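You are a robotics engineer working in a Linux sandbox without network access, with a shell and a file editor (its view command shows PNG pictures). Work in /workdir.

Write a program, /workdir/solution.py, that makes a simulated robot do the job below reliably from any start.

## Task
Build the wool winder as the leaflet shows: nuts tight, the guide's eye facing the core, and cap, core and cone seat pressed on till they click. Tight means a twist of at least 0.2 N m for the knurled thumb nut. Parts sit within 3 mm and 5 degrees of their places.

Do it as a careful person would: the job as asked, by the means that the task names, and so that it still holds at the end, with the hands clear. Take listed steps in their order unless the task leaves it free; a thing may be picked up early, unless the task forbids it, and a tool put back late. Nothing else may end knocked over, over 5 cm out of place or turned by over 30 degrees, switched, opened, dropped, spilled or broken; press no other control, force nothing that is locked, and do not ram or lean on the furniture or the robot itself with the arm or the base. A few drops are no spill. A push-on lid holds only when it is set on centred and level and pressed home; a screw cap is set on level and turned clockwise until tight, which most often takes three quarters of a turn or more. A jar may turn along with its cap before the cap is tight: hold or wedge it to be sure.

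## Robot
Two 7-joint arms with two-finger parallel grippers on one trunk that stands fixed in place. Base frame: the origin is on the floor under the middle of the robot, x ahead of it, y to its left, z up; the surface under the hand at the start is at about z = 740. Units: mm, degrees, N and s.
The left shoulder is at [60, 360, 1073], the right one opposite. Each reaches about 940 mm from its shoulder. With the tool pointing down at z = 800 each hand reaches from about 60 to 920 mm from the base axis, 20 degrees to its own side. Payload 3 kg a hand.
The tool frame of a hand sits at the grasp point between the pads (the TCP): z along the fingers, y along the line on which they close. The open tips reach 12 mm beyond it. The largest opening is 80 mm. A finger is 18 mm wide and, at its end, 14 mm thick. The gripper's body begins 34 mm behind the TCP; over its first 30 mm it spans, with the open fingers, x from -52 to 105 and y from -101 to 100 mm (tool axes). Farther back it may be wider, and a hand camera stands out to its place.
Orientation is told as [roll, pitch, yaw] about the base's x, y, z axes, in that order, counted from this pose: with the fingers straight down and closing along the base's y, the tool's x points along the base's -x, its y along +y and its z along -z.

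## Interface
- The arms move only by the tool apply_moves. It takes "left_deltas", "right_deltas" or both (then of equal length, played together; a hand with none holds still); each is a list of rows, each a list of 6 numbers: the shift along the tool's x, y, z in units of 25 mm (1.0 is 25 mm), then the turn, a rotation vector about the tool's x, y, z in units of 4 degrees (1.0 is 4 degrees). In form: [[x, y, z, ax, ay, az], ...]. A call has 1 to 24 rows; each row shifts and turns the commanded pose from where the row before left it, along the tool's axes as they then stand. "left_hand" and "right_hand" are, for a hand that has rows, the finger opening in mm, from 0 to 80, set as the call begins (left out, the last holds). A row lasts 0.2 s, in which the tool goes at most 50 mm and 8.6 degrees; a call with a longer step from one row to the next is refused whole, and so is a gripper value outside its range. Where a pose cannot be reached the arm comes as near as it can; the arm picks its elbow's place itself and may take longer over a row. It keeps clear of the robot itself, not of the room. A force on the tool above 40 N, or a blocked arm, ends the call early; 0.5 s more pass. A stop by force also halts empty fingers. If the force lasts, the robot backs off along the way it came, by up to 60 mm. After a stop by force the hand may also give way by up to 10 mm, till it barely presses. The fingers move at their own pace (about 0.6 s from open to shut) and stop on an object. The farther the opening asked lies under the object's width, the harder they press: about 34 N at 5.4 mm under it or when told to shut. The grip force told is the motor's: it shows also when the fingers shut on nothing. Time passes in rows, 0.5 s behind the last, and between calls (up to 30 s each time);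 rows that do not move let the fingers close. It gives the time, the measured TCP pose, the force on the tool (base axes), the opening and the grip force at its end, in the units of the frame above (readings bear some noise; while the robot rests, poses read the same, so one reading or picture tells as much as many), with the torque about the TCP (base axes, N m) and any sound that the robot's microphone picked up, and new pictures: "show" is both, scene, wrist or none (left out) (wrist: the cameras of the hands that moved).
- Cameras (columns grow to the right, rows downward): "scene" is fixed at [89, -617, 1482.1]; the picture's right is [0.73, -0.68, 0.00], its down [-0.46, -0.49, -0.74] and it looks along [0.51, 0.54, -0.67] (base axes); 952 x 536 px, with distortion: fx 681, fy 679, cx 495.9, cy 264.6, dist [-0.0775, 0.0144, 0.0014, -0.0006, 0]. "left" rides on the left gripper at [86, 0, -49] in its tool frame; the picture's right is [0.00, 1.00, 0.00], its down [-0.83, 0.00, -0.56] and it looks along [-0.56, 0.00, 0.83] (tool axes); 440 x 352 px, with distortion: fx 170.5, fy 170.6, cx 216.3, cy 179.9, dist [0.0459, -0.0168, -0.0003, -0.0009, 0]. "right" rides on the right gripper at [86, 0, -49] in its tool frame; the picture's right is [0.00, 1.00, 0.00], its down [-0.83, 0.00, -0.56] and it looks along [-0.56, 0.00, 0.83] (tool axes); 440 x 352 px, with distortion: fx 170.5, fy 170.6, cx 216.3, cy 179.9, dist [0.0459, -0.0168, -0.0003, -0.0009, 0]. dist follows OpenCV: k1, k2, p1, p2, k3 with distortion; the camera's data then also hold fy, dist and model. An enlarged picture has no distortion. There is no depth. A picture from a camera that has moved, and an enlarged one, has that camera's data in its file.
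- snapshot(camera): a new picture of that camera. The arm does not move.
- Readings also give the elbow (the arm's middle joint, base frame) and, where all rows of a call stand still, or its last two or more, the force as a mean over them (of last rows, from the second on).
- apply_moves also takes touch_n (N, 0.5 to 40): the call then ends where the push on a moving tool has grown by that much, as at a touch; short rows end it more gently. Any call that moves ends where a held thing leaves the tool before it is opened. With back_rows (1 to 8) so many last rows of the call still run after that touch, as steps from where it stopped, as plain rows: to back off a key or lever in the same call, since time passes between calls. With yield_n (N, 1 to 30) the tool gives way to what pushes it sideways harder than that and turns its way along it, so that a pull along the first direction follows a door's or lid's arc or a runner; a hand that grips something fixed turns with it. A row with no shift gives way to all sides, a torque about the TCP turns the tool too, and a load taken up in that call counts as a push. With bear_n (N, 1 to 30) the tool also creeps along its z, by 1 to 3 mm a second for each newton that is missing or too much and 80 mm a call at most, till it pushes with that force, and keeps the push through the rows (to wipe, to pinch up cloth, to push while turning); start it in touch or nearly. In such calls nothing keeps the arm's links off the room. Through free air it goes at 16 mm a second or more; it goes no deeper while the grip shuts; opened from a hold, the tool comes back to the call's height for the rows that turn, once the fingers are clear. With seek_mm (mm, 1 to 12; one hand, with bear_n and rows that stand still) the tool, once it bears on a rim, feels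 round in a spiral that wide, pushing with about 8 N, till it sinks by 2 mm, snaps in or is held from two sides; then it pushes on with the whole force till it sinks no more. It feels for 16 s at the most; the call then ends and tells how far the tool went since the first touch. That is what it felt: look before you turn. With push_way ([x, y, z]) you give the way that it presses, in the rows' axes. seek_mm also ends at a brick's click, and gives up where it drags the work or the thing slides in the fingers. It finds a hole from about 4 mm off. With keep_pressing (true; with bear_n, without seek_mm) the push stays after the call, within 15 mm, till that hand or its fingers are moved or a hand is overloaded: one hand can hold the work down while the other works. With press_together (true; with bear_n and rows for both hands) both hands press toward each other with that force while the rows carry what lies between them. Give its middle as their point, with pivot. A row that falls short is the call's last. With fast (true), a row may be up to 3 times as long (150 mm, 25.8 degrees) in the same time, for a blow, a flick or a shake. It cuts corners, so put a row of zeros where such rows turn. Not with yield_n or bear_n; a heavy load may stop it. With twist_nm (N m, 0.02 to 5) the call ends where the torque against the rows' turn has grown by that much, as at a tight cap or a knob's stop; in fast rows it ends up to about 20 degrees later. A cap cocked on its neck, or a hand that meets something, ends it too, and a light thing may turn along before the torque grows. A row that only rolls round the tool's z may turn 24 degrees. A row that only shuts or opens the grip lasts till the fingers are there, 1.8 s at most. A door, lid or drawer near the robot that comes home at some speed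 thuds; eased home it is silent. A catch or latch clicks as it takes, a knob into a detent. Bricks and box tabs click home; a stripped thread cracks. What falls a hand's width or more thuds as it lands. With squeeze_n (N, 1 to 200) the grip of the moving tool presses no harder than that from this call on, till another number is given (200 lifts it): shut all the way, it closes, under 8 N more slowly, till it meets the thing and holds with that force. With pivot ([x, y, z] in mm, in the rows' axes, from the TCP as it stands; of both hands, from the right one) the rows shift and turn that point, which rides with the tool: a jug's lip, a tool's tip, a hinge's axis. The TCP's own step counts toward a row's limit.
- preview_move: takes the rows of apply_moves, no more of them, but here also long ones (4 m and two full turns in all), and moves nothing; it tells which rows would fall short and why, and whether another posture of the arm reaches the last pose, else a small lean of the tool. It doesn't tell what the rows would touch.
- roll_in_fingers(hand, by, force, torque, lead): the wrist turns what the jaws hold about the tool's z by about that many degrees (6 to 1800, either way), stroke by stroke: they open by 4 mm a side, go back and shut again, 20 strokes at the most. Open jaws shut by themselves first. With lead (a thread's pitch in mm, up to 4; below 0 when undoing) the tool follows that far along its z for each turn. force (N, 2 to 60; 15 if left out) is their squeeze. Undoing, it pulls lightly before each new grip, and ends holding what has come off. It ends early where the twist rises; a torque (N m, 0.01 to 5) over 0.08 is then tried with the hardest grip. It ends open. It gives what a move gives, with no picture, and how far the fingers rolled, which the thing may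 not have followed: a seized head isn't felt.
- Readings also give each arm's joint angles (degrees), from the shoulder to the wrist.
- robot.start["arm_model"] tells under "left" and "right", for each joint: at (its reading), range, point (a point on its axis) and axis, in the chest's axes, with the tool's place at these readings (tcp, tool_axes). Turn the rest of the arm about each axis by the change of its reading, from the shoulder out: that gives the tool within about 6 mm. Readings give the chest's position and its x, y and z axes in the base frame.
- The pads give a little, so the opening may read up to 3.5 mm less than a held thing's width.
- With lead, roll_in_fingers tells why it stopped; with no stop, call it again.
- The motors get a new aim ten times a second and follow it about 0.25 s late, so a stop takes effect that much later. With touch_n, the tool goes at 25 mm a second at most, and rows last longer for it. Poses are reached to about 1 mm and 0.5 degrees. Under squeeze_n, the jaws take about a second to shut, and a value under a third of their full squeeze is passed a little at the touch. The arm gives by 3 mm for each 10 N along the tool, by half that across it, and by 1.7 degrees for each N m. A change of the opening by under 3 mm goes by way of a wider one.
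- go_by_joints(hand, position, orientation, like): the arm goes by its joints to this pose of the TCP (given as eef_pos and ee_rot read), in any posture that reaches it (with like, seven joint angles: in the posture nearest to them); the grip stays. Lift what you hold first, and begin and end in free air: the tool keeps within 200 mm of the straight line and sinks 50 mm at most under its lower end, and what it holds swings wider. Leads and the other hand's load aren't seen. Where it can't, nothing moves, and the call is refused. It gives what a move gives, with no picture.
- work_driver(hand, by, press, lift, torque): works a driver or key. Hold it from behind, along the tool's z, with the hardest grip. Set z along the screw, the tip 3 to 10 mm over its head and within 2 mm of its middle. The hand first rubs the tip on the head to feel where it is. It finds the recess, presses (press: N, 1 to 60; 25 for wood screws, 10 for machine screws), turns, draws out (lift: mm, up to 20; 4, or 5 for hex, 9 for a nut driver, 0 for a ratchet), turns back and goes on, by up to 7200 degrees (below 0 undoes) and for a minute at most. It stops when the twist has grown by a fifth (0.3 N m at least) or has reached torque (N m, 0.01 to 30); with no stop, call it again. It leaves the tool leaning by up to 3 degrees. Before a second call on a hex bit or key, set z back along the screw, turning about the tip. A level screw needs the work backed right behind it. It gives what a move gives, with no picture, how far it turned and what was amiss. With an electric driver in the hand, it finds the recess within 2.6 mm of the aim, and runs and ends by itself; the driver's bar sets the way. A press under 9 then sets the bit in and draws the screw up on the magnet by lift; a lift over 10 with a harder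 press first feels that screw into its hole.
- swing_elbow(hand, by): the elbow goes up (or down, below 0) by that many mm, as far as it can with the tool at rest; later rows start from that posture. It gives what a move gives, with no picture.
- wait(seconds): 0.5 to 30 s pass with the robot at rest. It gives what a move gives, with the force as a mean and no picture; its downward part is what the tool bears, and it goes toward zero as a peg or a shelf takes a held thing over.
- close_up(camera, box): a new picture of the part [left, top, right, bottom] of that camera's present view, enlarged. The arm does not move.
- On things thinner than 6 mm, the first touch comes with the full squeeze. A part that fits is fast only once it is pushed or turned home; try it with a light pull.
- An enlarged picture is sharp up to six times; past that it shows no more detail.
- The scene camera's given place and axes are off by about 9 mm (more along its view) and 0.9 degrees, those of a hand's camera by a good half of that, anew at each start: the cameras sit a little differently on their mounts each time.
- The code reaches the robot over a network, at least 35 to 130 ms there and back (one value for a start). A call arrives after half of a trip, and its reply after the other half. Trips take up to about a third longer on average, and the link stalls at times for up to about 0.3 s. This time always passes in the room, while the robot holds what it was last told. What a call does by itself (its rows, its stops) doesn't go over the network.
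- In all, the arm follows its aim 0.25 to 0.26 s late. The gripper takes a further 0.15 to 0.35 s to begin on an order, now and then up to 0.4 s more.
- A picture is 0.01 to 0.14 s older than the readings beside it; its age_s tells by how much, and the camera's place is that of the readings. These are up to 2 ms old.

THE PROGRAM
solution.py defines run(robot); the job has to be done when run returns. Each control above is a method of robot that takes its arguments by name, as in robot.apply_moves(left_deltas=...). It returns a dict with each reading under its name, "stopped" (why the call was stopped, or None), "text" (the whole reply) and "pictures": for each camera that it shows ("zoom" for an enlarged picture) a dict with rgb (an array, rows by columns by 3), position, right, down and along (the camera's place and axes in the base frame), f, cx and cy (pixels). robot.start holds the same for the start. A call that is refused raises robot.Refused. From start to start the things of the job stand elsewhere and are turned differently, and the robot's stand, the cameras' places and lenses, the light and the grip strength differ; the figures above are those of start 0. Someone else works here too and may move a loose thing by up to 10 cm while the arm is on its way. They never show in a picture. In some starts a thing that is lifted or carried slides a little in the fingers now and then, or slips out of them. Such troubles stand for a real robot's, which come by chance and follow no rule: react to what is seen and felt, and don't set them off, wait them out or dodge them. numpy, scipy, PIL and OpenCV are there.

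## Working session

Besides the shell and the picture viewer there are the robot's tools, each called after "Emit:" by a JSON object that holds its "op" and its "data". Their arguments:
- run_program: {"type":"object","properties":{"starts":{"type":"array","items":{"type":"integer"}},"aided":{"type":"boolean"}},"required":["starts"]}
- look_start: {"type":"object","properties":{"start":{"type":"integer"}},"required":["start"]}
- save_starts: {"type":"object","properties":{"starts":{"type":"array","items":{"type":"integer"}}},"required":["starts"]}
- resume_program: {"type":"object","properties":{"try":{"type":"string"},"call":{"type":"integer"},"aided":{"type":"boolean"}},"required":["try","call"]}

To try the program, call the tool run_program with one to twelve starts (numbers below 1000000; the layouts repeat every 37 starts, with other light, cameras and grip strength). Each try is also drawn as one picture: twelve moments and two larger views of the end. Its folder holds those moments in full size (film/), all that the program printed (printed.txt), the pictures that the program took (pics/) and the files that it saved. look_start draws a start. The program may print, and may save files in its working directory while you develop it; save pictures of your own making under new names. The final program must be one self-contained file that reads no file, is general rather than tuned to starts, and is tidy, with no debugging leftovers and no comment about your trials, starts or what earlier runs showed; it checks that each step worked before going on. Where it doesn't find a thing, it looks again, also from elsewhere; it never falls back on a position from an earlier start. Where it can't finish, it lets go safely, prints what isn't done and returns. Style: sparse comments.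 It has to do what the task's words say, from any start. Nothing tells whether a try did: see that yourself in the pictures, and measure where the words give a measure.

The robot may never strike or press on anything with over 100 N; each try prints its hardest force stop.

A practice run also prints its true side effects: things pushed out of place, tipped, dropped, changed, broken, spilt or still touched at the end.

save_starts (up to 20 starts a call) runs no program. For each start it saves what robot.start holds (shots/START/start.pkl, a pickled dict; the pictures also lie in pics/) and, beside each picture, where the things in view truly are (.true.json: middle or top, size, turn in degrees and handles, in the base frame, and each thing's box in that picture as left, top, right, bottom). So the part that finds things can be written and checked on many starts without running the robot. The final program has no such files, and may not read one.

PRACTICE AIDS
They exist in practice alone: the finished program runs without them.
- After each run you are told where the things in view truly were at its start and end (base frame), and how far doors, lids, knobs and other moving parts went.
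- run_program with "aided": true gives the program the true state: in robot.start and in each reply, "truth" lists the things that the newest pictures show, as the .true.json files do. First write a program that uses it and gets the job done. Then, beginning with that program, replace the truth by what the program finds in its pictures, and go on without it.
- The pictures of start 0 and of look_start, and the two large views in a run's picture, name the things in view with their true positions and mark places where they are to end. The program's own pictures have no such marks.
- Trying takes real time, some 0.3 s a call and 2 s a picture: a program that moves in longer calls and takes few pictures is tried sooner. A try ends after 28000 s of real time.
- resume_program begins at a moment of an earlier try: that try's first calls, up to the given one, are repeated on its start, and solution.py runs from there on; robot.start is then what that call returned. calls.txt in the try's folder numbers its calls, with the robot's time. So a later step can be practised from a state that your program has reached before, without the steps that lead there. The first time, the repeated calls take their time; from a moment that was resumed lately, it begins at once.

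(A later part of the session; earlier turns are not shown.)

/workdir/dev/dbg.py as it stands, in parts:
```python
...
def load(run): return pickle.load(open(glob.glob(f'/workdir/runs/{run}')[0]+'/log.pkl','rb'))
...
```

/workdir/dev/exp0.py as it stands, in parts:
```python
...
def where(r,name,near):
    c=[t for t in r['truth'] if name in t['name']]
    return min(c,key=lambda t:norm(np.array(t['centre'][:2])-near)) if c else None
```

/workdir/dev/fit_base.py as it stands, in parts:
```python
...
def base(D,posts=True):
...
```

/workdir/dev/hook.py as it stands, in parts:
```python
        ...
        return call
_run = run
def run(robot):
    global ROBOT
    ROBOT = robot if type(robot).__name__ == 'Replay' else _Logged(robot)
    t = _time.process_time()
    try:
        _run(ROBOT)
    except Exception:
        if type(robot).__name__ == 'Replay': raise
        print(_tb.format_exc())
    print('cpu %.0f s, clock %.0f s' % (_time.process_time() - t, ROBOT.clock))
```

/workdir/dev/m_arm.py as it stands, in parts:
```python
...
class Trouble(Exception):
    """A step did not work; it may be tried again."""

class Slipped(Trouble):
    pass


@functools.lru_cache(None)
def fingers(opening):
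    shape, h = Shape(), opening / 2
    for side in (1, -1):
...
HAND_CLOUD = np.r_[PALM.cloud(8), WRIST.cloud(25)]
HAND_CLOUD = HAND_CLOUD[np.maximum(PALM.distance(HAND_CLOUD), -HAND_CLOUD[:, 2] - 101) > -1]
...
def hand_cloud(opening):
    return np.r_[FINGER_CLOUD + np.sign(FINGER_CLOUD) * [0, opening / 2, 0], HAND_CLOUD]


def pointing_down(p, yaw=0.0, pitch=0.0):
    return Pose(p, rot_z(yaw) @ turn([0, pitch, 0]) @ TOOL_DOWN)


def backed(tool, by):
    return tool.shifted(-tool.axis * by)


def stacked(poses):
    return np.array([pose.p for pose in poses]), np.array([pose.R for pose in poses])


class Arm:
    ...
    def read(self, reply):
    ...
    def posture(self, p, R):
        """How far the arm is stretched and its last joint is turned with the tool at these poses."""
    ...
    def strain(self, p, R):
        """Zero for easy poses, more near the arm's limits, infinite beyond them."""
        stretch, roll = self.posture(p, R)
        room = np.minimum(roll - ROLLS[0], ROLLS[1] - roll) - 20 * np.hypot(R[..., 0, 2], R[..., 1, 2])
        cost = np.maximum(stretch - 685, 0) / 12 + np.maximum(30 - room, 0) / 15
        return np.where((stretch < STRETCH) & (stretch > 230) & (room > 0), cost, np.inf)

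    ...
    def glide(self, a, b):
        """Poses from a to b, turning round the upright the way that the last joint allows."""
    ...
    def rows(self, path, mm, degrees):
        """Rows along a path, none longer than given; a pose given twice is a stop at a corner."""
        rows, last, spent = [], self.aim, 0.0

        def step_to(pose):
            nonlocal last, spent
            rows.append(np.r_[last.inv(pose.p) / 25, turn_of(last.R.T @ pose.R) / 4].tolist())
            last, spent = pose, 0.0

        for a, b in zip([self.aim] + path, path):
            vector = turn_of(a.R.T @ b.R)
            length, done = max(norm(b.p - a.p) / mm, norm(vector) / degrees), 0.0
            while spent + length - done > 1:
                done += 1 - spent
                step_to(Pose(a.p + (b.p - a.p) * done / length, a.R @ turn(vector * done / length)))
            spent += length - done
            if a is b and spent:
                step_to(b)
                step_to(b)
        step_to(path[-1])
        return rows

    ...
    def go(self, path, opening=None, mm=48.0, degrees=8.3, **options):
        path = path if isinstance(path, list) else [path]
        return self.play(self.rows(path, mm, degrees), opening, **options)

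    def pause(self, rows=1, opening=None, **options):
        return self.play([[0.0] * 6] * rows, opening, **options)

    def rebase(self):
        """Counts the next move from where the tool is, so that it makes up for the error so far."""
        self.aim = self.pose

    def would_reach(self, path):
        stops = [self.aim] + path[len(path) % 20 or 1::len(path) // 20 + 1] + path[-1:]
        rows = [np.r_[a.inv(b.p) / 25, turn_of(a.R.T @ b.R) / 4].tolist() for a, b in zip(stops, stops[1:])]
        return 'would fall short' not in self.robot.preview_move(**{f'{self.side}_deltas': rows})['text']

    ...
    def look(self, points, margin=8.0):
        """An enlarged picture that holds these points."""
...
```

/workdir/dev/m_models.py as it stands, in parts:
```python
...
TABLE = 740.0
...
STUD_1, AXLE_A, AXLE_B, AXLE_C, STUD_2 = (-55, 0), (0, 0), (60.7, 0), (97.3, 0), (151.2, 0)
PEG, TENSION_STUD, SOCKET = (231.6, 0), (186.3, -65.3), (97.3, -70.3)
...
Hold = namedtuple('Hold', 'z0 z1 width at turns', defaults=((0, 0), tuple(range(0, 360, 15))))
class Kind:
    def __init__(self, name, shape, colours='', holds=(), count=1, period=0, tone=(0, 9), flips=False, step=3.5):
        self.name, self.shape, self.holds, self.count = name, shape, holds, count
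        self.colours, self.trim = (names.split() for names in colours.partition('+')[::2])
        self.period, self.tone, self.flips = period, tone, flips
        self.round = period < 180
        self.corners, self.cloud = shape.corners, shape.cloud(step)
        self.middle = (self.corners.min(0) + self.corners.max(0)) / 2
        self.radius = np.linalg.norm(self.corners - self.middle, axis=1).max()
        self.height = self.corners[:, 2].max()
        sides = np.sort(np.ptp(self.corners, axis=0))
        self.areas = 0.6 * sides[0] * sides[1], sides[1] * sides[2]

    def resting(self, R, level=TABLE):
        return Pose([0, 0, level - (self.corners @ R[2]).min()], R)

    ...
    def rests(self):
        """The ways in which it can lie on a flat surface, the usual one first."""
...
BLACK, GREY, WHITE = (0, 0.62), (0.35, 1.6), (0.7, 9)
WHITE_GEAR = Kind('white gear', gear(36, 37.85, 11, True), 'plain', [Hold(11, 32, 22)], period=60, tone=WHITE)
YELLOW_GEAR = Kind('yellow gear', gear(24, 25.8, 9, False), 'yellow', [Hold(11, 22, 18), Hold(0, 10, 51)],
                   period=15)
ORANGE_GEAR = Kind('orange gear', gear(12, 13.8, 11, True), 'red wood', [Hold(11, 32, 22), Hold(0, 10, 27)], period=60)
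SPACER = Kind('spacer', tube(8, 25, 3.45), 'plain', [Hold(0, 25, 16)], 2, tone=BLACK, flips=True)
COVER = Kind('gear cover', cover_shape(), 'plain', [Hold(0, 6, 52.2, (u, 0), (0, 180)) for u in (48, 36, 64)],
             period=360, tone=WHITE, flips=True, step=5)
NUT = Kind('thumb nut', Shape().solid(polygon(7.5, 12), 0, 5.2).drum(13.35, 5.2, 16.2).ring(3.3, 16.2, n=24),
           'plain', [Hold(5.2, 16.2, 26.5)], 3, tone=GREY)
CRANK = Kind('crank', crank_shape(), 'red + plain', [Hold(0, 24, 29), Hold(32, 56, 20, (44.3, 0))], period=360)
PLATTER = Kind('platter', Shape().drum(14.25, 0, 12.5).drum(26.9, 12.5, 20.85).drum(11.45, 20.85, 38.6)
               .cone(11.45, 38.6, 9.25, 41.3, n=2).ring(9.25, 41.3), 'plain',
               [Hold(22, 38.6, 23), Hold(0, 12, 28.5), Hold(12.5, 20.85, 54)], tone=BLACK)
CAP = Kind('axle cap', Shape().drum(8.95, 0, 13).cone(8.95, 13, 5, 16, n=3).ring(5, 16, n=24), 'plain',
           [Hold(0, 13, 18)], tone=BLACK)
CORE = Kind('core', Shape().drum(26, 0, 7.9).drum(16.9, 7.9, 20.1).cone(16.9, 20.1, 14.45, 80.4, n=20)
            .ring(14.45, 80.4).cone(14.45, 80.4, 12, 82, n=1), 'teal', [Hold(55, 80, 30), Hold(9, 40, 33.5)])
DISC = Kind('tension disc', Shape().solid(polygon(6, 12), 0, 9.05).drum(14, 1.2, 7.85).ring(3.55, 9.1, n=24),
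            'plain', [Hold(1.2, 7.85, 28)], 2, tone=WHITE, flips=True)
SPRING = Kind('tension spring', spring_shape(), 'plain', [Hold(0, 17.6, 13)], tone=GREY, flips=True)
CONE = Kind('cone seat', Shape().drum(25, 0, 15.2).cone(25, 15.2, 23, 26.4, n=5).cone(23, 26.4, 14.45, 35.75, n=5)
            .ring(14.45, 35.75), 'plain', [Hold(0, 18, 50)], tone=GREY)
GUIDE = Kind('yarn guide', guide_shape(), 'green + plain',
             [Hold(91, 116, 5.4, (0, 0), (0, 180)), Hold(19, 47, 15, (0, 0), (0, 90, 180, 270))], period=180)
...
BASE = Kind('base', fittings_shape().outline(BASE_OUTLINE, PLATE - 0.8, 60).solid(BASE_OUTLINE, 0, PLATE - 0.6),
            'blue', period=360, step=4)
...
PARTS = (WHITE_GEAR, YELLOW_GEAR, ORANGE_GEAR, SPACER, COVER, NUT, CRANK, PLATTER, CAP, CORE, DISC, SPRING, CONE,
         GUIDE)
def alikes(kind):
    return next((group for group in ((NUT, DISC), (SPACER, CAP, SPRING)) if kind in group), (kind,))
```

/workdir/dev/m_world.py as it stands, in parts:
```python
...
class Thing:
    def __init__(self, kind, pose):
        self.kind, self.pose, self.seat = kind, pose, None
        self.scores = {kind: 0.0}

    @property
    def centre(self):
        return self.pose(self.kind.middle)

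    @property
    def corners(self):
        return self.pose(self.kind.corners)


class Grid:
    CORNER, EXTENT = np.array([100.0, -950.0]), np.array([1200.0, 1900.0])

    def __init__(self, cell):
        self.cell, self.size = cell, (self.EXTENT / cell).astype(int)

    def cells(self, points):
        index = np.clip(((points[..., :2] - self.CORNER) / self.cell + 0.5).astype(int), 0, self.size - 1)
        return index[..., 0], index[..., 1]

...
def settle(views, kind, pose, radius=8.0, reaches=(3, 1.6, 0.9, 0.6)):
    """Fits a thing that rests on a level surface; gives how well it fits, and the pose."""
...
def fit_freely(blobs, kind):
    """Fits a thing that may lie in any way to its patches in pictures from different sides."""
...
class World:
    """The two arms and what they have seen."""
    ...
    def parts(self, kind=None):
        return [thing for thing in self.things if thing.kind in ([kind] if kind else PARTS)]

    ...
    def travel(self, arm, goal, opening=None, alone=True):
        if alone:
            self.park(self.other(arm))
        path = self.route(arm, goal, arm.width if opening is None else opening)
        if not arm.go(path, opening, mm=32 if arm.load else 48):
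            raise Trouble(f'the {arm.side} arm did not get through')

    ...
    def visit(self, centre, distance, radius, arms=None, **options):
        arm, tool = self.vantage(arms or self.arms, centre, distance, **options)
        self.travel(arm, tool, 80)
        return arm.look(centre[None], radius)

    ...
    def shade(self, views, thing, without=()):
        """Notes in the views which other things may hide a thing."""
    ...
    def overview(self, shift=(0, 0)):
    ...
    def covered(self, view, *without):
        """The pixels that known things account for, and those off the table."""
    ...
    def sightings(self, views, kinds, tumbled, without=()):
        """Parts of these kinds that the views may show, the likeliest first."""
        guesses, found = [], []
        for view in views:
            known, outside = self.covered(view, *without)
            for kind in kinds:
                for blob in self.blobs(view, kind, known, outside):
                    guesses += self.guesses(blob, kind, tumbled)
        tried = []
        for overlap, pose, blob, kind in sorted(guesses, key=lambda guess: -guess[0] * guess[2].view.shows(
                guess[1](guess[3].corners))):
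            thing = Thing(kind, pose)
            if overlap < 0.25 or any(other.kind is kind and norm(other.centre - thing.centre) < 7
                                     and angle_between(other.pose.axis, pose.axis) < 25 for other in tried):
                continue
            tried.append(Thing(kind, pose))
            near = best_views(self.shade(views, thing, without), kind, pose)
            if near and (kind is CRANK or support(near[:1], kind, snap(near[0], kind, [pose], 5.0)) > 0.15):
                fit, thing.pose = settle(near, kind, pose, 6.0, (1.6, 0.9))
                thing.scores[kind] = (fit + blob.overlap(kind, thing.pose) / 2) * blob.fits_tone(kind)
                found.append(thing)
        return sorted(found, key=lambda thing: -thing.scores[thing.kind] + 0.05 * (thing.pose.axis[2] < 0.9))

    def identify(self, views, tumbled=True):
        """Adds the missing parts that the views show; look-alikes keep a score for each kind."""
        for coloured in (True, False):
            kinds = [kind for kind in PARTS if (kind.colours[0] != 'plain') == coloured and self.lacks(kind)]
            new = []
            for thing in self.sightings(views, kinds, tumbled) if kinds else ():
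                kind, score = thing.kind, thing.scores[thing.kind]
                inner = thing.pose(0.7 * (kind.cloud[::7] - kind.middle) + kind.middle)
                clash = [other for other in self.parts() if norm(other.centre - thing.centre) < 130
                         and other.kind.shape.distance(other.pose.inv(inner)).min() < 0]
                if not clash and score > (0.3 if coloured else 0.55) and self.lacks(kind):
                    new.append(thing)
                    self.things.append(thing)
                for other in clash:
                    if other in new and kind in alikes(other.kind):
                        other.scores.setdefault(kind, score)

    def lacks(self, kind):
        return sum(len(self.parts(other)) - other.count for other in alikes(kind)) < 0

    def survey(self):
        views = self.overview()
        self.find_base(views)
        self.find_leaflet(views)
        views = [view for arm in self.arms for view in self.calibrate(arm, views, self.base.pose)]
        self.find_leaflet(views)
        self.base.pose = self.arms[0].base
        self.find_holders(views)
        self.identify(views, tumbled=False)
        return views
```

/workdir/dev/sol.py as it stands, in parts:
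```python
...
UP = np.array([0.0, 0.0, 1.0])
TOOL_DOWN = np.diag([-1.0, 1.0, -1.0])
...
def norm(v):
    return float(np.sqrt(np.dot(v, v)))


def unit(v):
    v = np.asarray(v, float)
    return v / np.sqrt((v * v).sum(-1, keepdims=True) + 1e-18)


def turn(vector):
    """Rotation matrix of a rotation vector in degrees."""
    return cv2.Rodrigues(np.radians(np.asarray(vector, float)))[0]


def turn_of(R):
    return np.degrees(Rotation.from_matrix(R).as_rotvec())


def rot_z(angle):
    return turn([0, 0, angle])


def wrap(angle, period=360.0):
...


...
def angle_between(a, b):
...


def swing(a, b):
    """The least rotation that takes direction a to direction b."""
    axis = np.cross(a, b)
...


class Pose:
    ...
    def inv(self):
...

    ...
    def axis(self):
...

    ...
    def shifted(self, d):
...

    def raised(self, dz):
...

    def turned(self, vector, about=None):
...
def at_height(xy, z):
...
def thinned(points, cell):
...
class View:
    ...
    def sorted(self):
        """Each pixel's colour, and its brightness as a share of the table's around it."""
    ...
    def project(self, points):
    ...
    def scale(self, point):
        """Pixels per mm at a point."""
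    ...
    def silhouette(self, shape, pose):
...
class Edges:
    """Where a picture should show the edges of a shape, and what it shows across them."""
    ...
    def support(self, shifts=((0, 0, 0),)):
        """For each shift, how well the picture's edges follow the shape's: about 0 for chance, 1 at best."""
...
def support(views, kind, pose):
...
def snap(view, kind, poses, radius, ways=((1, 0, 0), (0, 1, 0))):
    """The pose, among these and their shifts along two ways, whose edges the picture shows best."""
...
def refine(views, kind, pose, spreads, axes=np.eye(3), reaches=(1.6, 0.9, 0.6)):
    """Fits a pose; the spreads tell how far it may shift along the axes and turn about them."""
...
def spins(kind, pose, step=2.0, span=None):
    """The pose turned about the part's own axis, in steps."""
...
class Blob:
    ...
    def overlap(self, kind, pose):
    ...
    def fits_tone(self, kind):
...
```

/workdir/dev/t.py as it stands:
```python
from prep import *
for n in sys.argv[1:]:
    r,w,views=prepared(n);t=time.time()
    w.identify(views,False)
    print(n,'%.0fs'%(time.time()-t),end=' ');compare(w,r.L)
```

View /tmp/a.png

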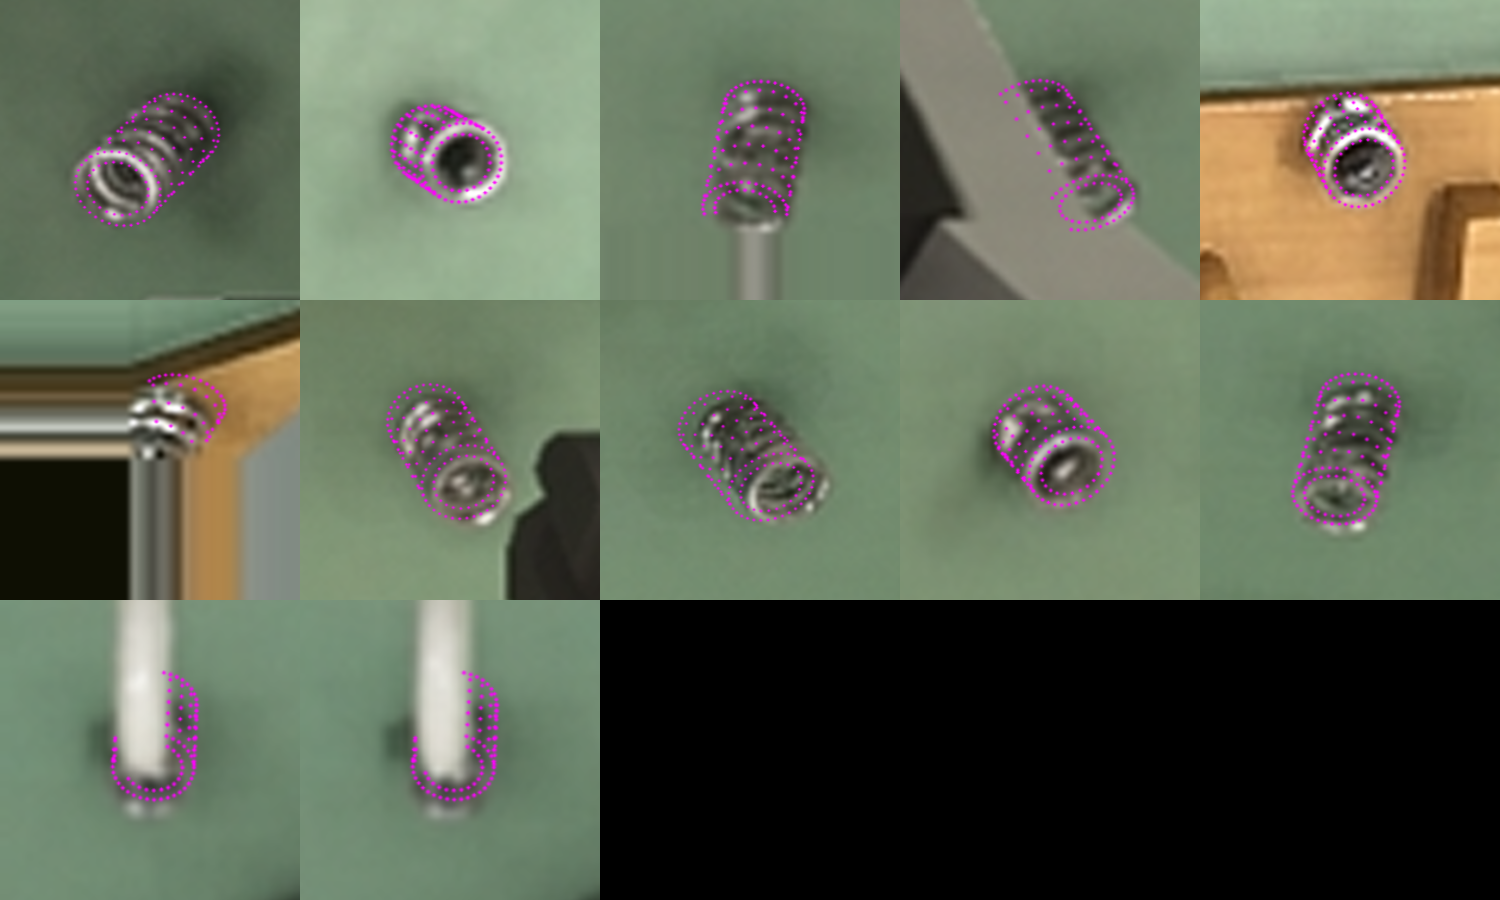

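```bash
cd /workdir/dev; python - <<'E'
s=open('m_world.py').read()
s=s.replace("        self.scores = {kind: 0.0}\n","        self.scores, self.blob, self.views = {kind: 0.0}, None, []\n")
s=s.replace("""    @property
    def corners(self):
        return self.pose(self.kind.corners)
""","""    @property
    def corners(self):
        return self.pose(self.kind.corners)

    @property
    def lies_plainly(self):
        \"\"\"Whether its height and its lean go without saying.\"\"\"
        level = abs(self.pose.axis[2]) > 0.998
        return level and self.kind is not CRANK and (not self.kind.round or self.corners[:, 2].min() < TABLE + 2)

    def accounts_for(self, other):
        inner = other.pose(0.7 * (other.kind.cloud[::7] - other.kind.middle) + other.kind.middle)
        return (self.kind.shape.distance(self.pose.inv(inner)).min() < 0
                or other.kind.colours[0] in self.kind.colours + self.kind.trim
                and other.blob.view.silhouette(self.kind.shape, self.pose)[other.blob.mask].mean() > 0.6)
""")
s=s.replace("""                thing.scores[kind] = (fit + blob.overlap(kind, thing.pose) / 2) * blob.fits_tone(kind)
""","""                thing.scores[kind] = (fit + blob.overlap(kind, thing.pose) / 2) * blob.fits_tone(kind)
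                thing.blob = blob
""")
a=s.index("                inner = thing.pose(0.7");b=s.index("                if not clash")
s=s[:a]+"""                clash = [other for other in self.parts()
                         if norm(other.centre - thing.centre) < 130 and other.accounts_for(thing)]
"""+s[b:]
s=s.replace("score > (0.3 if coloured else 0.55)","score > (0.3 if coloured else 0.5)")
s=s.replace("""        self.identify(views, tumbled=False)
        return views
""","""        self.identify(views, tumbled=False)
        return views

    def search(self, kind, near, effort):
        \"\"\"Looks for a missing part: where it was last, then all over the table.\"\"\"
        views = []
        for distance in (230, 330) if near is not None and not effort else ():
            views.append(self.visit(np.r_[near[:2], TABLE], distance, 0.62 * distance, seen_from=views,
                                    pitches=(20, 0, -18)))
            self.identify(views)
            if not self.lacks(kind):
                return
        self.identify(self.overview(((70, -70), (-50, 60), (130, 20), (0, -140))[effort % 4]))

    def examine(self, view, thing):
        \"\"\"Checks in a close picture what a thing is and where it lies.\"\"\"
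        views, fits = self.shade([view] + thing.views, thing), []
        if thing.views:
            pose = refine(views, thing.kind, thing.pose, (1, 1, 1, 2, 2, 2))
            fits.append((support([view], thing.kind, pose), pose, thing.kind))
        else:
            for kind in alikes(thing.kind) if len(thing.scores) > 1 else [thing.kind]:
                pose = thing.pose.raised((thing.kind.height - kind.height) * min(thing.pose.axis[2], 0))
                fits.append((*settle(views, kind, pose, 10.0), kind))
        fit, pose, kind = max(fits, key=lambda entry: entry[0] / entry[2].clarity)
        note('examine', thing.kind.name, [(k.name, round(float(f), 2)) for f, _, k in fits], pose.p - thing.pose.p)
        if fit < 0.5 * kind.clarity:
            return False
        thing.kind, thing.pose, thing.scores = kind, pose, {kind: 2.0}
        return True

    def study(self, thing):
        \"\"\"Works out from several sides how a thing lies.\"\"\"
        views, blobs, kind = [], [], thing.kind
        while len(blobs) < 2 and len(views) < 4:
            view = self.visit(thing.centre, 130 + kind.radius, kind.radius + 30, seen_from=views)
            views.append(view)
            patches = [(norm(blob.centre - view.project(thing.centre)) / view.scale(thing.centre), blob)
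                       for blob in self.blobs(view, kind, *self.covered(view, thing))]
            blobs += [blob for off, blob in sorted(patches, key=lambda entry: entry[0])[:1] if off < kind.radius + 15]
        if len(blobs) < 2:
            return False
        self.shade(views, thing)
        kinds = alikes(kind) if thing.scores[kind] < 2 else [kind]
        fits = [(*fit_freely(blobs, kind), kind) for kind in kinds]
        fit, pose, kind = max(fits, key=lambda entry: entry[0] / entry[2].clarity)
        note('study', [(k.name, round(float(f), 2)) for f, _, k in fits], pose(kind.middle), pose.axis)
        if fit < 0.4 * kind.clarity:
            return False
        thing.kind, thing.pose, thing.scores, thing.views = kind, pose, {kind: 2.0}, views
        return True
""")
s=s.replace("""                for other in clash:
                    if other in new and kind in alikes(other.kind):
                        other.scores.setdefault(kind, score)
""","""                    thing.scores = {**dict.fromkeys(alikes(kind), 0.0), kind: score}
                for other in clash:
                    if other in new and kind in other.scores:
                        other.scores[kind] = max(other.scores[kind], score)
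""")
open('m_world.py','w').write(s)
s=open('m_models.py').read()
s=s.replace("tone=(0, 9), flips=False, step=3.5):","tone=(0, 9), flips=False,\n                 clarity=1.0, step=3.5):")
s=s.replace("self.period, self.tone, self.flips = period, tone, flips","self.period, self.tone, self.flips, self.clarity = period, tone, flips, clarity")
s=s.replace("[Hold(0, 17.6, 13)], tone=GREY, flips=True)","[Hold(0, 17.6, 13)], tone=GREY, flips=True,\n              clarity=0.7)")
s+='''

class Seat:
    """A part's place on the base: its height there, and the height at which it first meets the work."""

    def __init__(self, kind, at, height, entry, finish=None, drop=0.0):
        self.kind, self.at, self.height, self.entry, self.finish, self.drop = kind, at, height, entry, finish, drop
        self.thing, self.done = None, False

    def covers(self, other):
        under_cover = other.at[1] == 0 and other.at != PEG
        return self.height > other.height and (self.at == other.at or other.height <= 37 <= self.height
                                               and under_cover and self.at[1] == 0)


def leaflet_steps():
    return [Seat(WHITE_GEAR, AXLE_A, 14, 79.7), Seat(YELLOW_GEAR, AXLE_B, 14, 45.6), Seat(ORANGE_GEAR, AXLE_C, 14, 55.6),
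            Seat(SPACER, STUD_1, 12, 59.1), Seat(SPACER, STUD_2, 12, 59.1), Seat(COVER, AXLE_A, 37, 79.7),
            Seat(NUT, STUD_1, 43, 59.1, 'screw'), Seat(NUT, STUD_2, 43, 59.1, 'screw'),
            Seat(CRANK, AXLE_A, 46, 79.7), Seat(PLATTER, AXLE_C, 46, 58),
            Seat(CAP, AXLE_A, 70.5, 79.7, 'press'), Seat(CORE, AXLE_C, 67, 87.3, 'press'),
            Seat(DISC, TENSION_STUD, 24, 75.1, drop=6.5), Seat(DISC, TENSION_STUD, 33, 75.1),
            Seat(SPRING, TENSION_STUD, 42, 75.1), Seat(NUT, TENSION_STUD, 59.6, 75.1, 'screw'),
            Seat(CONE, PEG, 12, 25.2, 'press'), Seat(GUIDE, SOCKET, 12, 29.6)]


# the gear whose turn decides how a part must be turned, and the part's step: a tooth or a side of the hexagon
KEYED = {YELLOW_GEAR: (WHITE_GEAR, 15), ORANGE_GEAR: (YELLOW_GEAR, 30), CRANK: (WHITE_GEAR, 60),
         PLATTER: (ORANGE_GEAR, 60)}
TOOTH = {WHITE_GEAR: 10, YELLOW_GEAR: 15, ORANGE_GEAR: 30}
'''
open('m_models.py','w').write(s)
s=open('m_arm.py').read()
s=s.replace('''class Slipped(Trouble):
    pass
''','''class Slipped(Trouble):
    pass


def note(*words):
    pass
''')
s=s.replace("for a, b in zip([self.aim] + path, path):","for a, b in zip([self.aim] + path, path):")
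s=s.replace('''    def would_reach(self, path):
        stops''','''    def would_reach(self, *goals):
        path = [pose for a, b in zip((self.aim,) + goals, goals) for pose in self.glide(a, b)]
        stops''')
open('m_arm.py','w').write(s)
s=open('hook.py').read()
s=s.replace("_run = run\n","""_notes = open('notes.txt', 'w') if __name__ != 'sol' else None
def note(*words):
    print('[%d %.0fs]' % (ROBOT.__dict__.get('n', 0), ROBOT.clock), *[round(float(w), 2) if isinstance(w, (float, np.floating)) else w for w in words], file=_notes, flush=True)
cv2.setNumThreads(1)
_run = run
""").replace("        print(_tb.format_exc())","        note(_tb.format_exc()); print(_tb.format_exc()[-600:])")
open('hook.py','w').write(s)
E
cat > m_job.py <<'E'


# ---------------------------------------------------------------- grips

Grips = namedtuple('Grips', 'p R width cost')
Move = namedtuple('Move', 'arm grip width goal')
LEANS = (0, 8, 16, 24, 32, 40, 48, 56, 65, 75, 90, 105, 120, 135, 150, 165, 180)
SLACK = 12.0


@functools.lru_cache(None)
def grips_of(kind):
    """All the tool poses, in the part's frame, in which the pads hold it and nothing else meets it."""
    cloud, columns = thinned(kind.cloud, 4.5), []
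    for rank, hold in enumerate(kind.holds):
        heights = np.arange(hold.z0 - 8, hold.z1 + 9, 2.0 if hold.z1 - hold.z0 < 15 else 3.0)
        lean, z, off = (x.ravel() for x in np.meshgrid(np.unique(np.outer((1, -1), LEANS))[1:], heights, (0, 4, 8)))
        R = Rotation.from_euler('y', lean[:, None], degrees=True).as_matrix() @ TOOL_DOWN
        p = np.c_[off * np.sign(lean), 0 * z, z]
        line = (at_height(np.zeros((40, 2)), 0) + np.outer(np.linspace(hold.z0, hold.z1, 40), UP) - p[:, None]) @ R
        contact = ((abs(line[..., 0]) < 7.5) & (abs(line[..., 2] - 1.75) < 8.75)).mean(1) * (hold.z1 - hold.z0)
        cost = 1.5 * rank + np.maximum(min(hold.z1 - hold.z0, 13) - contact, 0) / 5 + off / 8
        keep = (contact > 3.2) & ((off == 0) | (abs(abs(lean) - 90) < 70))
        p, R, cost, free = p[keep], R[keep], cost[keep], None
        for angle in hold.turns:
            at, Q = Pose([*hold.at, 0], rot_z(angle))(p), rot_z(angle) @ R
            if free is None or not kind.round:
                x, y, z = ((cloud - at[:, None]) @ Q).transpose(2, 0, 1)
                free = ~((abs(x) < 11) & (z < 13) & (abs(y) > hold.width / 2 + 1.2)
                         | (z < np.where(abs(x) < 26, -31, -42)) & (x > -60)).any(1)
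                hiding = ((x > 25) & (z < -25) & (abs(y) < 12)).any(1)
            columns.append((at[free], Q[free], np.full(free.sum(), hold.width), (cost + 2 * hiding)[free]))
    return Grips(*map(np.concatenate, zip(*columns)))


def lean_of(R):
    return np.degrees(np.arccos(np.clip(-R[..., 2, 2], -1, 1)))


class Planner:
    """Chooses an arm and a grip with which a thing can be taken where it lies and let go at one of some goals."""

    TIPS = np.array([(x, y, 12) for x in (-9, 9) for y in (-14, -1, 1, 14)], float)
    BODY = np.array([(x, y, -34) for x in (-22, 22) for y in (-100, -50, 0, 50, 100)] + [(115, 0, -44)], float)

    def __init__(self, world, thing):
        self.thing, self.grips, self.terrain = thing, grips_of(thing.kind), world.terrain(thing)

    def costs(self, arm, pose, index, lean=58.0):
        p, R = pose(self.grips.p[index]), pose.R @ self.grips.R[index]
        cost = np.where(lean_of(R) < lean, (lean_of(R) / 18) ** 2 + arm.strain(p, R), np.inf)
        easy = np.isfinite(cost)
        tips = self.TIPS + np.sign(self.TIPS * [0, 1, 0]) * (self.grips.width[index][easy, None, None] + SLACK) / 2
        points = np.concatenate([tips, np.broadcast_to(self.BODY, (len(tips), *self.BODY.shape))], 1)
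        gap = self.terrain.gap(points @ R[easy].transpose(0, 2, 1) + p[easy, None])
        cost[easy] += np.where(gap > 0.9, np.maximum(3 - gap, 0) / 3, np.inf)
        return cost, arm.posture(p, R)[1]

    def clear(self, tool, width, back):
        cloud = hand_cloud(min(width + SLACK, 80))
        return all(self.terrain.gap(backed(tool, by)(cloud)) > 0.9 for by in (0, back / 3, back))

    def choose(self, arms, goals, lean=58.0, limit=99.0):
        """The cheapest move; goals are poses with their own costs."""
        grips, start, tried = self.grips, self.thing.pose, {}
        taking = [self.costs(arm, start, slice(None)) for arm in arms]
        for bound in (1.5, 4.0, 30.0):
            rows = []
            for a, (arm, (cost, roll)) in enumerate(zip(arms, taking)):
                index = np.flatnonzero(cost + grips.cost < bound)
                here = arm.posture(arm.aim.p, arm.aim.R)[1]
                first = (cost + grips.cost + abs(roll - here) / 250)[index] + norm(arm.aim.p - start.p) / 1500
                for g, (goal, extra) in enumerate(goals):
                    last, end = self.costs(arm, goal, index, lean)
                    total = first + last + extra + abs(end - roll[index]) / 150
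                    rows.append(np.c_[total, np.full((len(index), 2), (a, g)), index][total < limit])
            rows = np.vstack(rows)
            for total, *choice in rows[rows[:, 0].argsort()][:4000]:
                a, g, i = map(int, choice)
                if total > bound + 2.5:
                    break
                grip, width = Pose(grips.p[i], grips.R[i]), grips.width[i]
                for key, tool in (((i,), start @ grip), ((i, g), goals[g][0] @ grip)):
                    if key not in tried:
                        tried[key] = self.clear(tool, width, 40)
                    if not tried[key]:
                        break
                else:
                    tools = [start @ grip, goals[g][0] @ grip]
                    if self.reaches(arms[a], tools, tried):
                        return Move(arms[a], grip.inv, width, goals[g][0])
        return None

    @staticmethod
    def reaches(arm, tools, tried):
        for tool in tools:
            key = (arm.side, *np.round(tool.p / 15), *np.round(tool.R.ravel() * 8))
            if key not in tried:
                sure = lean_of(tool.R) < 20 and arm.strain(tool.p, tool.R) < 1
                tried[key] = sure or arm.would_reach(tool.raised(60), tool)
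            if not tried[key]:
                return False
        return True


# ---------------------------------------------------------------- the job

class Job:
    def __init__(self, robot):
        self.robot, self.world, self.seats = robot, World(robot), leaflet_steps()
        self.last_seen = {}

    def seated(self, kind):
        return next(seat.thing for seat in self.seats if seat.kind is kind)

    def spot(self, seat):
        return self.world.base.pose @ Pose([*seat.at, seat.height])

    def turns(self, seat):
        """The first of the turns about the upright in which a part fits its seat, and the step between them."""
        kind = seat.kind
        if kind not in KEYED:
            return 0, 15 if kind.round else kind.period
        mate, step = KEYED[kind]
        yaw = self.seated(mate).pose.yaw - self.world.base.pose.yaw
        return (180 - step * (0.5 + yaw / TOOTH[mate]) if kind in TOOTH else yaw), step

    def goals(self, seat):
        kind, (first, step) = seat.kind, self.turns(seat)
        poses = [self.spot(seat).raised(seat.drop) @ Pose(R=rot_z(first + a)) for a in range(0, 360, step)]
        if kind.flips and seat.thing is None:
            poses += [pose @ Pose(UP * kind.height, turn([180, 0, 0])) for pose in poses]
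        return [(pose, (kind is CRANK) * angle_between(pose.R[:, 0], -self.world.base.pose.R[:, 0]) / 60)
                for pose in poses]

    def free_spots(self, thing, count=3):
        """Poses in which a thing could stand on the bare table, where both arms reach."""
        kind, terrain = thing.kind, self.world.terrain(thing)
        room = cv2.distanceTransform((terrain.near < TABLE + 1).view(np.uint8), cv2.DIST_L2, 3) * terrain.cell
        spots = at_height(list(itertools.product(range(380, 720, 20), range(-300, 301, 20))), TABLE)
        inside = [cv2.pointPolygonTest(np.float32(self.world.table), tuple(spot[:2]), True) for spot in spots]
        spare = np.minimum(room[terrain.cells(spots)], inside) - np.ptp(kind.corners, axis=0).max() / 2
        far = np.max([np.linalg.norm(spots - arm.shoulder, axis=1) for arm in self.world.arms], 0)
        cost = (np.maximum(55 - spare, 0) / 10 + np.maximum(far - 770, 0) / 15 + 99 * (spare < 12)
                + np.linalg.norm(spots - thing.centre, axis=1) / 400)
        goals = []
        for _ in range(count):
            i = cost.argmin()
            for yaw in range(0, 360, 30):
                pose = Pose(R=rot_z(yaw)) @ kind.resting(kind.rests[0])
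                goals.append((pose.shifted((spots[i] - pose(kind.middle)) * [1, 1, 0]), cost[i] - cost.min()))
            cost[np.linalg.norm(spots - spots[i], axis=1) < 90] += 50
        return goals

    # finding

    def forget(self, thing):
        self.last_seen[thing.kind] = thing.centre
        if thing.seat:
            thing.seat.thing, thing.seat.done = None, False
        self.world.things.remove(thing)

    def loose(self, kind):
        """A thing of this kind that is yet to be fitted."""
        world = self.world
        for effort in range(5):
            things = [thing for thing in world.parts() if thing.seat is None and kind in thing.scores]
            if things:
                return max(things, key=lambda thing: thing.scores[kind] - max(thing.scores.values())
                           - 0.001 * norm(thing.centre - world.base.centre) / 100)
            for thing in world.parts():
                if thing.seat is None and thing.kind in alikes(kind) and effort:
                    self.forget(thing)
            note('search', kind.name, effort)
            world.search(kind, self.last_seen.pop(kind, None), effort)
        raise Trouble(f'no {kind.name} is in sight')

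    # taking and letting go

    def plan(self, thing, seat, arms):
        """A move straight to the seat or, failing that, to a spot from which it is easier."""
        planner = Planner(self.world, thing)
        move = seat and planner.choose(arms, self.goals(seat), 1.0 if seat.finish == 'screw' else 34.0, 12.0)
        return (move, True) if move else (planner.choose(arms, self.free_spots(thing)), False)

    def take(self, thing, seat):
        world, kind = self.world, thing.kind
        for _ in range(3):
            if not thing.lies_plainly and not thing.views and not world.study(thing):
                break
            move, direct = self.plan(thing, seat, world.arms)
            if thing.kind is not kind or move is None:
                raise Trouble(f'there is no way to take the {kind.name}')
            arm, opening = move.arm, move.width + SLACK
            world.travel(arm, backed(thing.pose @ move.grip.inv, 42), max(opening + 8, 50))
            if world.examine(arm.look(thing.corners, 13), thing):
                if thing.kind is not kind:
                    raise Trouble(f'that is no {kind.name}')
                move, direct = self.plan(thing, seat, [arm])
                if move:
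                    return self.grasp(thing, move), direct
            elif thing.views or not world.study(thing):
                break
        self.forget(thing)
        raise Trouble(f'the {kind.name} is not where it was')

    def grasp(self, thing, move):
        arm, tool = move.arm, thing.pose @ move.grip.inv
        note('grasp', arm.side, thing.kind.name, 'tcp in part', move.grip.inv.p, 'lean', lean_of(tool.R), 'roll',
             arm.posture(tool.p, tool.R), 'q7', arm.joints[6])
        if norm(tool.inv(arm.aim.p)[:2]) > 3 or norm(turn_of(tool.R.T @ arm.aim.R)) > 4:
            self.world.travel(arm, backed(tool, 42), move.width + SLACK)
        arm.go(backed(tool, 28), move.width + SLACK, mm=14)
        thing.views = []
        if not arm.go(tool, mm=5, touch_n=12):
            raise Trouble(f'the fingers met something at the {thing.kind.name}')
        arm.pause(opening=0, squeeze_n=200)
        note('  shut', arm.width, 'error', arm.pose.p - tool.p, 'force', arm.force)
        if not -3.5 < arm.width - move.width < 1.8:
            arm.pause(opening=move.width + SLACK)
            raise Trouble(f'the fingers did not get the {thing.kind.name}')
        arm.load, arm.held_width = thing, arm.width
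        arm.grip = move.grip.shifted((arm.pose.inv(thing.pose.p) - move.grip.p) * [1, 0, 1])
        if thing.seat:
            thing.seat.thing, thing.seat.done, thing.seat = None, False, None
        return move

    def feel_load(self, arm, view):
        """Fits how the load sits in the fingers."""
        kind, tool = arm.load.kind, view.hand[1]
        pose = tool @ arm.grip
        self.world.shade([view], arm.load)
        fits = []
        for poses, radius in (([pose], 2.5), ([pose.turned(tool.R[:, 1] * a, tool.p) for a in range(-24, 25, 4)], 9.0)):
            start = snap(view, kind, poses, radius, tool.R.T[::2])
            found = refine([view], kind, start, (2, 0.25, 0.8, 0.3, 1.2, 1.5 if kind.round else 0.7), tool.R)
            fits.append((support([view], kind, found) - 0.06 * len(fits), found))
        fit, found = max(fits, key=lambda entry: entry[0])
        note('  load', [round(float(f), 2) for f, _ in fits], (found(kind.middle) - pose(kind.middle)) @ tool.R,
             turn_of(found.R @ pose.R.T) @ tool.R)
        if fit > 0.3 * kind.clarity:
            arm.grip, arm.load.pose = tool.inv @ found, found

    def bring(self, arm, pose):
        """Moves the load to a pose nearby, making up for what the arm lacks."""
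        tool = pose @ arm.grip.inv
        arm.go(tool, mm=20)
        for _ in range(2):
            if norm((arm.pose.p - tool.p)[:2]) > 0.45 or norm(turn_of(tool.R.T @ arm.pose.R)) > 0.5:
                arm.rebase()
                arm.go(tool)

    def lower(self, arm, height, force=7.0):
        """Lowers the load's middle to a height or till it touches; gives how much is left."""
        arm.go(arm.aim.raised(height - arm.load.centre[2]), mm=4, touch_n=force)
        return arm.load.centre[2] - height

    def let_go(self, arm, back=42.0):
        arm.load = None
        arm.pause(opening=arm.held_width + SLACK)
        arm.go(backed(arm.pose, back), mm=20)

    def set_down(self, arm, goal):
        thing = arm.load
        self.world.travel(arm, goal.raised(15) @ arm.grip.inv)
        self.feel_load(arm, arm.look(thing.corners))
        self.bring(arm, goal.raised(10))
        left = self.lower(arm, goal(thing.kind.middle)[2] - 4, 4.0)
        note('set down', thing.kind.name, left - 4, thing.centre)
        self.let_go(arm)
        thing.pose = goal.shifted((thing.centre - goal(thing.kind.middle)) * [1, 1, 0])

    # fitting

    def aim(self, arm, seat, goal):
        """Looks past the load at its seat, and gives the pose in which it will fit."""
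        world, thing, kind = self.world, arm.load, seat.kind
        lift = seat.entry + 11 - seat.height - seat.drop
        tool = goal.raised(lift) @ arm.grip.inv
        toward = unit(tool.R[:, 0] * [1, 1, 0])
        aside = tool.shifted(-toward * (((goal(kind.corners) - goal.p) @ toward).max() + 16))
        usable = kind is not COVER and np.isfinite(arm.strain(aside.p, aside.R)) and world.terrain().gap(
            aside(np.r_[hand_cloud(arm.width), arm.grip(kind.cloud)])) > 4
        world.travel(arm, aside if usable else tool)
        top = self.spot(seat).raised(seat.entry - seat.height).p
        view = arm.look(np.r_[thing.corners, [top, top - 25 * UP]], 14)
        self.feel_load(arm, view)
        shift = np.zeros(3)
        if usable:
            world.shade([view], Thing(CAP, Pose(top)), [world.base])
            shift = refine([view], BASE, arm.base, (0.7, 0.7, 0.01, 0.001, 0.001, 0.001)).p - arm.base.p
        if kind in KEYED:
            self.verify(view, self.seated(KEYED[kind][0]))
        note('  base shift', usable, shift)
        return self.nearest(seat, thing.pose).shifted(shift + arm.base.p - world.base.pose.p)

    def nearest(self, seat, pose):
        goal = min((goal for goal, _ in self.goals(seat)), key=lambda goal: norm(turn_of(goal.R.T @ pose.R)))
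        free = seat.kind.round and seat.kind not in KEYED
        return Pose(goal.p, swing(pose.axis, goal.axis) @ pose.R) if free else goal

    def verify(self, view, thing):
        """Whether a picture shows a thing on its seat; None if it cannot tell."""
        kind = thing.kind
        self.world.shade([view], thing)
        if len(Edges(view, kind.shape, thing.pose).points) < 20:
            return None
        start = snap(view, kind, spins(kind, thing.pose, 1.5) if kind.round else spins(kind, thing.pose, 2, 20), 1.5)
        pose = refine([view], kind, start, (0.7, 0.7, 0.7, 0.2, 0.2, 3))
        fit = support([view], kind, pose)
        note('  verify', kind.name, fit, pose.p - thing.pose.p, 'turn', wrap(pose.yaw - thing.pose.yaw))
        if fit > 0.35 * kind.clarity:
            thing.pose = Pose(thing.pose.p, rot_z(pose.yaw - thing.pose.yaw) @ thing.pose.R)
        return fit > 0.35 * kind.clarity

    def insert(self, arm, seat, goal):
        thing, kind = arm.load, seat.kind
        middle = goal(kind.middle)[2]
        self.bring(arm, goal.raised(seat.entry + 5 - seat.height - seat.drop))
        depth = {'screw': 7.0, 'press': 6.0}.get(seat.finish, 2.0)
        step = KEYED[kind][1] if kind in KEYED else 0
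        wiggles = iter(step * np.array([0.15, -0.3, 0.45, -0.6]))
        for _ in range(8):
            left = self.lower(arm, middle - 1.5 * (not seat.drop)) - 1.5 * (not seat.drop)
            note('  lowered', left, 'force', arm.force, 'off', (thing.pose.p - goal.p)[:2])
            if left < depth:
                return
            self.seek(arm)
            before, left = left, thing.centre[2] - middle
            note('  sought', left, 'force', arm.force, 'off', (thing.pose.p - goal.p)[:2], arm.text.split('\n')[0][:150])
            if left < depth:
                return
            if left > before - 1.5:
                angle = next(wiggles, None) if step and left < 14 else None
                if angle is None:
                    break
                arm.go([arm.pose.raised(3), goal.raised(left + 3).turned(UP * (wrap(thing.pose.yaw - goal.yaw) + angle))
                        @ arm.grip.inv])
        arm.go(arm.pose.raised(seat.entry + 12 - seat.height - left), mm=10)
        raise Trouble(f'the {kind.name} did not go on')

    def seek(self, arm):
        down = arm.aim.R.T @ -UP
        arm.pause(2, bear_n=10, seek_mm=4, **({'push_way': down.tolist()} if down[2] < 0.999 else {}))

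    def fit(self, seat):
        thing = self.loose(seat.kind)
        move, direct = self.take(thing, seat)
        arm = move.arm
        if not direct:
            return self.set_down(arm, move.goal)
        goal = self.aim(arm, seat, move.goal)
        self.insert(arm, seat, goal)
        if seat.finish == 'screw':
            self.screw(arm, seat)
        self.let_go(arm)
        thing.pose, thing.seat, seat.thing = Pose(goal.p - UP * seat.drop, goal.R), seat, thing
        if seat.finish == 'press':
            arm = self.press(seat)
        if self.verify(arm.look(thing.corners), thing) is False:
            self.forget(thing)
            raise Trouble(f'the {seat.kind.name} is not on its seat')
        seat.done = True

    def press(self, seat):
        """Presses a part home with the shut fingertips."""
        world, thing = self.world, seat.thing
        top, terrain, options = thing.pose.p + UP * (thing.kind.height + 12), world.terrain(thing), []
        for arm, yaw in itertools.product(world.arms, range(0, 360, 15)):
            tool = pointing_down(top, yaw)
            if terrain.gap(tool(hand_cloud(10))) > 4:
                options.append((arm.strain(tool.p, tool.R) + arm.effort(tool), arm, tool))
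        _, arm, tool = min(options, key=lambda option: option[0])
        world.travel(arm, tool.raised(16))
        arm.pause(opening=0)
        for force in (30, 38):
            arm.go(tool.raised(-12), mm=1.5, touch_n=force)
            note('  pressed', arm.pose.p[2] - top[2], arm.force, [x for x in arm.text.split('\n') if 'heard' in x])
            clicked = 'snap' in arm.text or 'click' in arm.text
            arm.go(tool.raised(42 if clicked else 8), mm=20)
            if clicked:
                arm.pause(opening=60)
                return arm
        raise Trouble(f'the {thing.kind.name} did not click')

    def screw(self, arm, seat):
        """Runs a nut down in long strokes with a light grip, then tightens it."""
        thing, terrain = arm.load, self.world.terrain()
        centre = thing.pose.p
        yaws = np.arange(0, 360, 5)
        tools = [pointing_down([*centre[:2], TABLE + seat.height + 17], yaw) for yaw in yaws]
        rolls = arm.posture(*stacked(tools))[1]
        free = [arm.strain(t.p, t.R) < 3 and terrain.gap(t(HAND_CLOUD), True) > 2 for t in tools]
        order = (arm.sign * rolls).argsort()
        runs = [list(run) for ok, run in itertools.groupby(order, lambda i: free[i]) if ok]
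        note('  sweep', [(yaws[r[0]], yaws[r[-1]], rolls[r[0]], rolls[r[-1]]) for r in runs])
        raise SystemExit

    def build(self):
        self.world.survey()
        for arm in self.world.arms:
            note(arm.side, arm.camera.mount, arm.base.p, arm.base.yaw)
        for seat in self.seats:
            while not seat.done:
                self.fit(seat)


def run(robot):
    Job(robot).build()
E
python build.py hook.py; cat > t2.py <<'E'
from dbg import *
for k in PARTS:
    t=time.time();g=grips_of(k);up=(g.R[:,2,2]<-.999);i=np.flatnonzero(up)[g.cost[up].argsort(kind='stable')]
    print(k.name,len(g.p),'%.1fs'%(time.time()-t),sorted({(round(float(g.cost[j]),1),float(g.p[j,2]),float(g.width[j])) for j in i})[:7])
E
export OMP_NUM_THREADS=1 OPENBLAS_NUM_THREADS=1; python t2.py; python t.py 013_start{0,3,7,8} > /tmp/1.txt 2>&1 & python t.py 013_start{12,15,17,18} > /tmp/2.txt 2>&1; wait; cat /tmp/1.txt /tmp/2.txt | cut -c1-330
```

```text
1767 lines
white gear 5232 0.1s [(0.0, 23.999999999999996, 22.0), (0.0, 24.0, 22.0), (0.0, 26.999999999999996, 22.0), (0.0, 27.0, 22.0), (0.1, 29.999999999999996, 22.0), (0.1, 30.0, 22.0), (0.7, 32.99999999999999, 22.0)]
yellow gear 20496 0.1s [(0.7, 24.999999999999996, 18.0), (0.7, 25.0, 18.0), (1.1, 26.999999999999996, 18.0), (1.1, 27.0, 18.0), (1.5, 3.9999999999999996, 51.0), (1.5, 4.0, 51.0), (1.5, 5.999999999999999, 51.0)]
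orange gear 32688 0.1s [(0.0, 17.999999999999996, 22.0), (0.0, 18.0, 22.0), (0.0, 20.999999999999996, 22.0), (0.0, 21.0, 22.0), (0.0, 23.999999999999996, 22.0), (0.0, 24.0, 22.0), (0.0, 26.999999999999996, 22.0)]
spacer 21888 0.0s [(0.0, 6.999999999999999, 16.0), (0.0, 7.0, 16.0), (0.0, 9.999999999999998, 16.0), (0.0, 10.0, 16.0), (0.0, 12.999999999999998, 16.0), (0.0, 13.0, 16.0), (0.0, 15.999999999999998, 16.0)]
gear cover 818 0.5s [(0.0, 0.0, 52.2), (0.0, 2.0, 52.2), (0.0, 4.0, 52.2), (0.0, 6.0, 52.2), (0.0, 8.0, 52.2), (0.0, 10.0, 52.2), (0.2, -2.0, 52.2)]
thumb nut 19488 0.0s [(0.0, 11.199999999999998, 26.5), (0.0, 11.2, 26.5), (0.0, 13.199999999999998, 26.5), (0.0, 13.2, 26.5), (0.0, 15.199999999999998, 26.5), (0.0, 15.2, 26.5), (0.1, 9.199999999999998, 26.5)]
crank 21300 1.7s [(0.0, 16.0, 29.0), (0.0, 19.0, 29.0), (0.1, 22.0, 29.0), (0.7, 25.0, 29.0), (1.3, 28.0, 29.0), (1.5, 38.99999999999999, 20.0), (1.5, 39.0, 20.0)]
platter 22296 0.2s [(0.0, 34.99999999999999, 23.0), (0.0, 35.0, 23.0), (0.4, 37.99999999999999, 23.0), (0.4, 38.0, 23.0), (0.9, 40.99999999999999, 23.0), (0.9, 41.0, 23.0), (1.6, 43.99999999999999, 23.0)]
axle cap 21696 0.0s [(0.0, 7.999999999999999, 18.0), (0.0, 8.0, 18.0), (0.0, 9.999999999999998, 18.0), (0.0, 10.0, 18.0), (0.1, 5.999999999999999, 18.0), (0.1, 6.0, 18.0), (0.3, 11.999999999999998, 18.0)]
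core 20808 0.2s [(0.0, 61.99999999999999, 30.0), (0.0, 62.0, 30.0), (0.0, 64.99999999999999, 30.0), (0.0, 65.0, 30.0), (0.0, 67.99999999999999, 30.0), (0.0, 68.0, 30.0), (0.0, 70.99999999999999, 30.0)]
tension disc 15336 0.0s [(0.0, 1.2, 28.0), (0.0, 1.2000000000000002, 28.0), (0.0, 3.1999999999999997, 28.0), (0.0, 3.2, 28.0), (0.0, 5.199999999999999, 28.0), (0.0, 5.2, 28.0), (0.0, 7.199999999999999, 28.0)]
tension spring 17040 0.0s [(0.0, 6.999999999999999, 13.0), (0.0, 7.0, 13.0), (0.0, 9.999999999999998, 13.0), (0.0, 10.0, 13.0), (0.0, 12.999999999999998, 13.0), (0.0, 13.0, 13.0), (0.2, 15.999999999999998, 13.0)]
cone seat 14904 0.1s [(0.0, 6.999999999999999, 50.0), (0.0, 7.0, 50.0), (0.0, 9.999999999999998, 50.0), (0.0, 10.0, 50.0), (0.0, 12.999999999999998, 50.0), (0.0, 13.0, 50.0), (0.1, 15.999999999999998, 50.0)]
yarn guide 3504 0.2s [(0.0, 98.0, 5.4), (0.0, 101.0, 5.4), (0.0, 104.0, 5.4), (0.0, 107.0, 5.4), (0.0, 110.0, 5.4), (0.0, 113.0, 5.4), (0.3, 95.0, 5.4)]
013_start0 15s 16 true 17 found; mean err 0.93 max 1.42 min score 0.97 ["tension spring as platter{'platter': 1.03}", 'tension spring[ 845. -305.  749.] off 70', "thumb nut as tension disc{'thumb nut': 1.02, 'tension d': 1.17}", 'thumb nut[579. 310. 748.] off 4']
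013_start3 18s 16 true 18 found; mean err 0.91 max 2.68 min score 0.68 ['crank[613. -21. 773.] off 10', "thumb nut as tension disc{'thumb nut': 1.37, 'tension d': 1.37}", 'thumb nut[414. 279. 748.] off 5']
013_start7 17s 16 true 18 found; mean err 1.14 max 1.80 min score 0.7 ['crank[ 666. -290.  757.] off 25', "axle cap as spacer{'spacer': 1.11, 'axle cap': 1.08, 'tension s': 0.92}", 'axle cap[ 465. -265.  748.] off 5', "thumb nut as tension disc{'thumb nut': 0.58, 'tension d': 1.25}", 'thumb nut[686. 279. 748.] off 4']
013_start8 14s 16 true 18 found; mean err 1.12 max 2.50 min score 0.5 ['crank[ 702. -197.  753.] off 14', "tension spring as spacer{'spacer': 0.65, 'axle cap': 0.58, 'tension s': 0.5}", 'tension spring[ 561. -169.  749.] off 109']
013_start12 18s 16 true 18 found; mean err 0.80 max 1.28 min score 0.9 ['tension spring[ 711. -207.  757.] off 9']
013_start15 13s 16 true 18 found; mean err 0.87 max 2.01 min score 0.67 []
013_start17 14s 16 true 18 found; mean err 1.10 max 1.97 min score 0.7 []
013_start18 17s 16 true 18 found; mean err 1.20 max 2.30 min score 0.68 []
```

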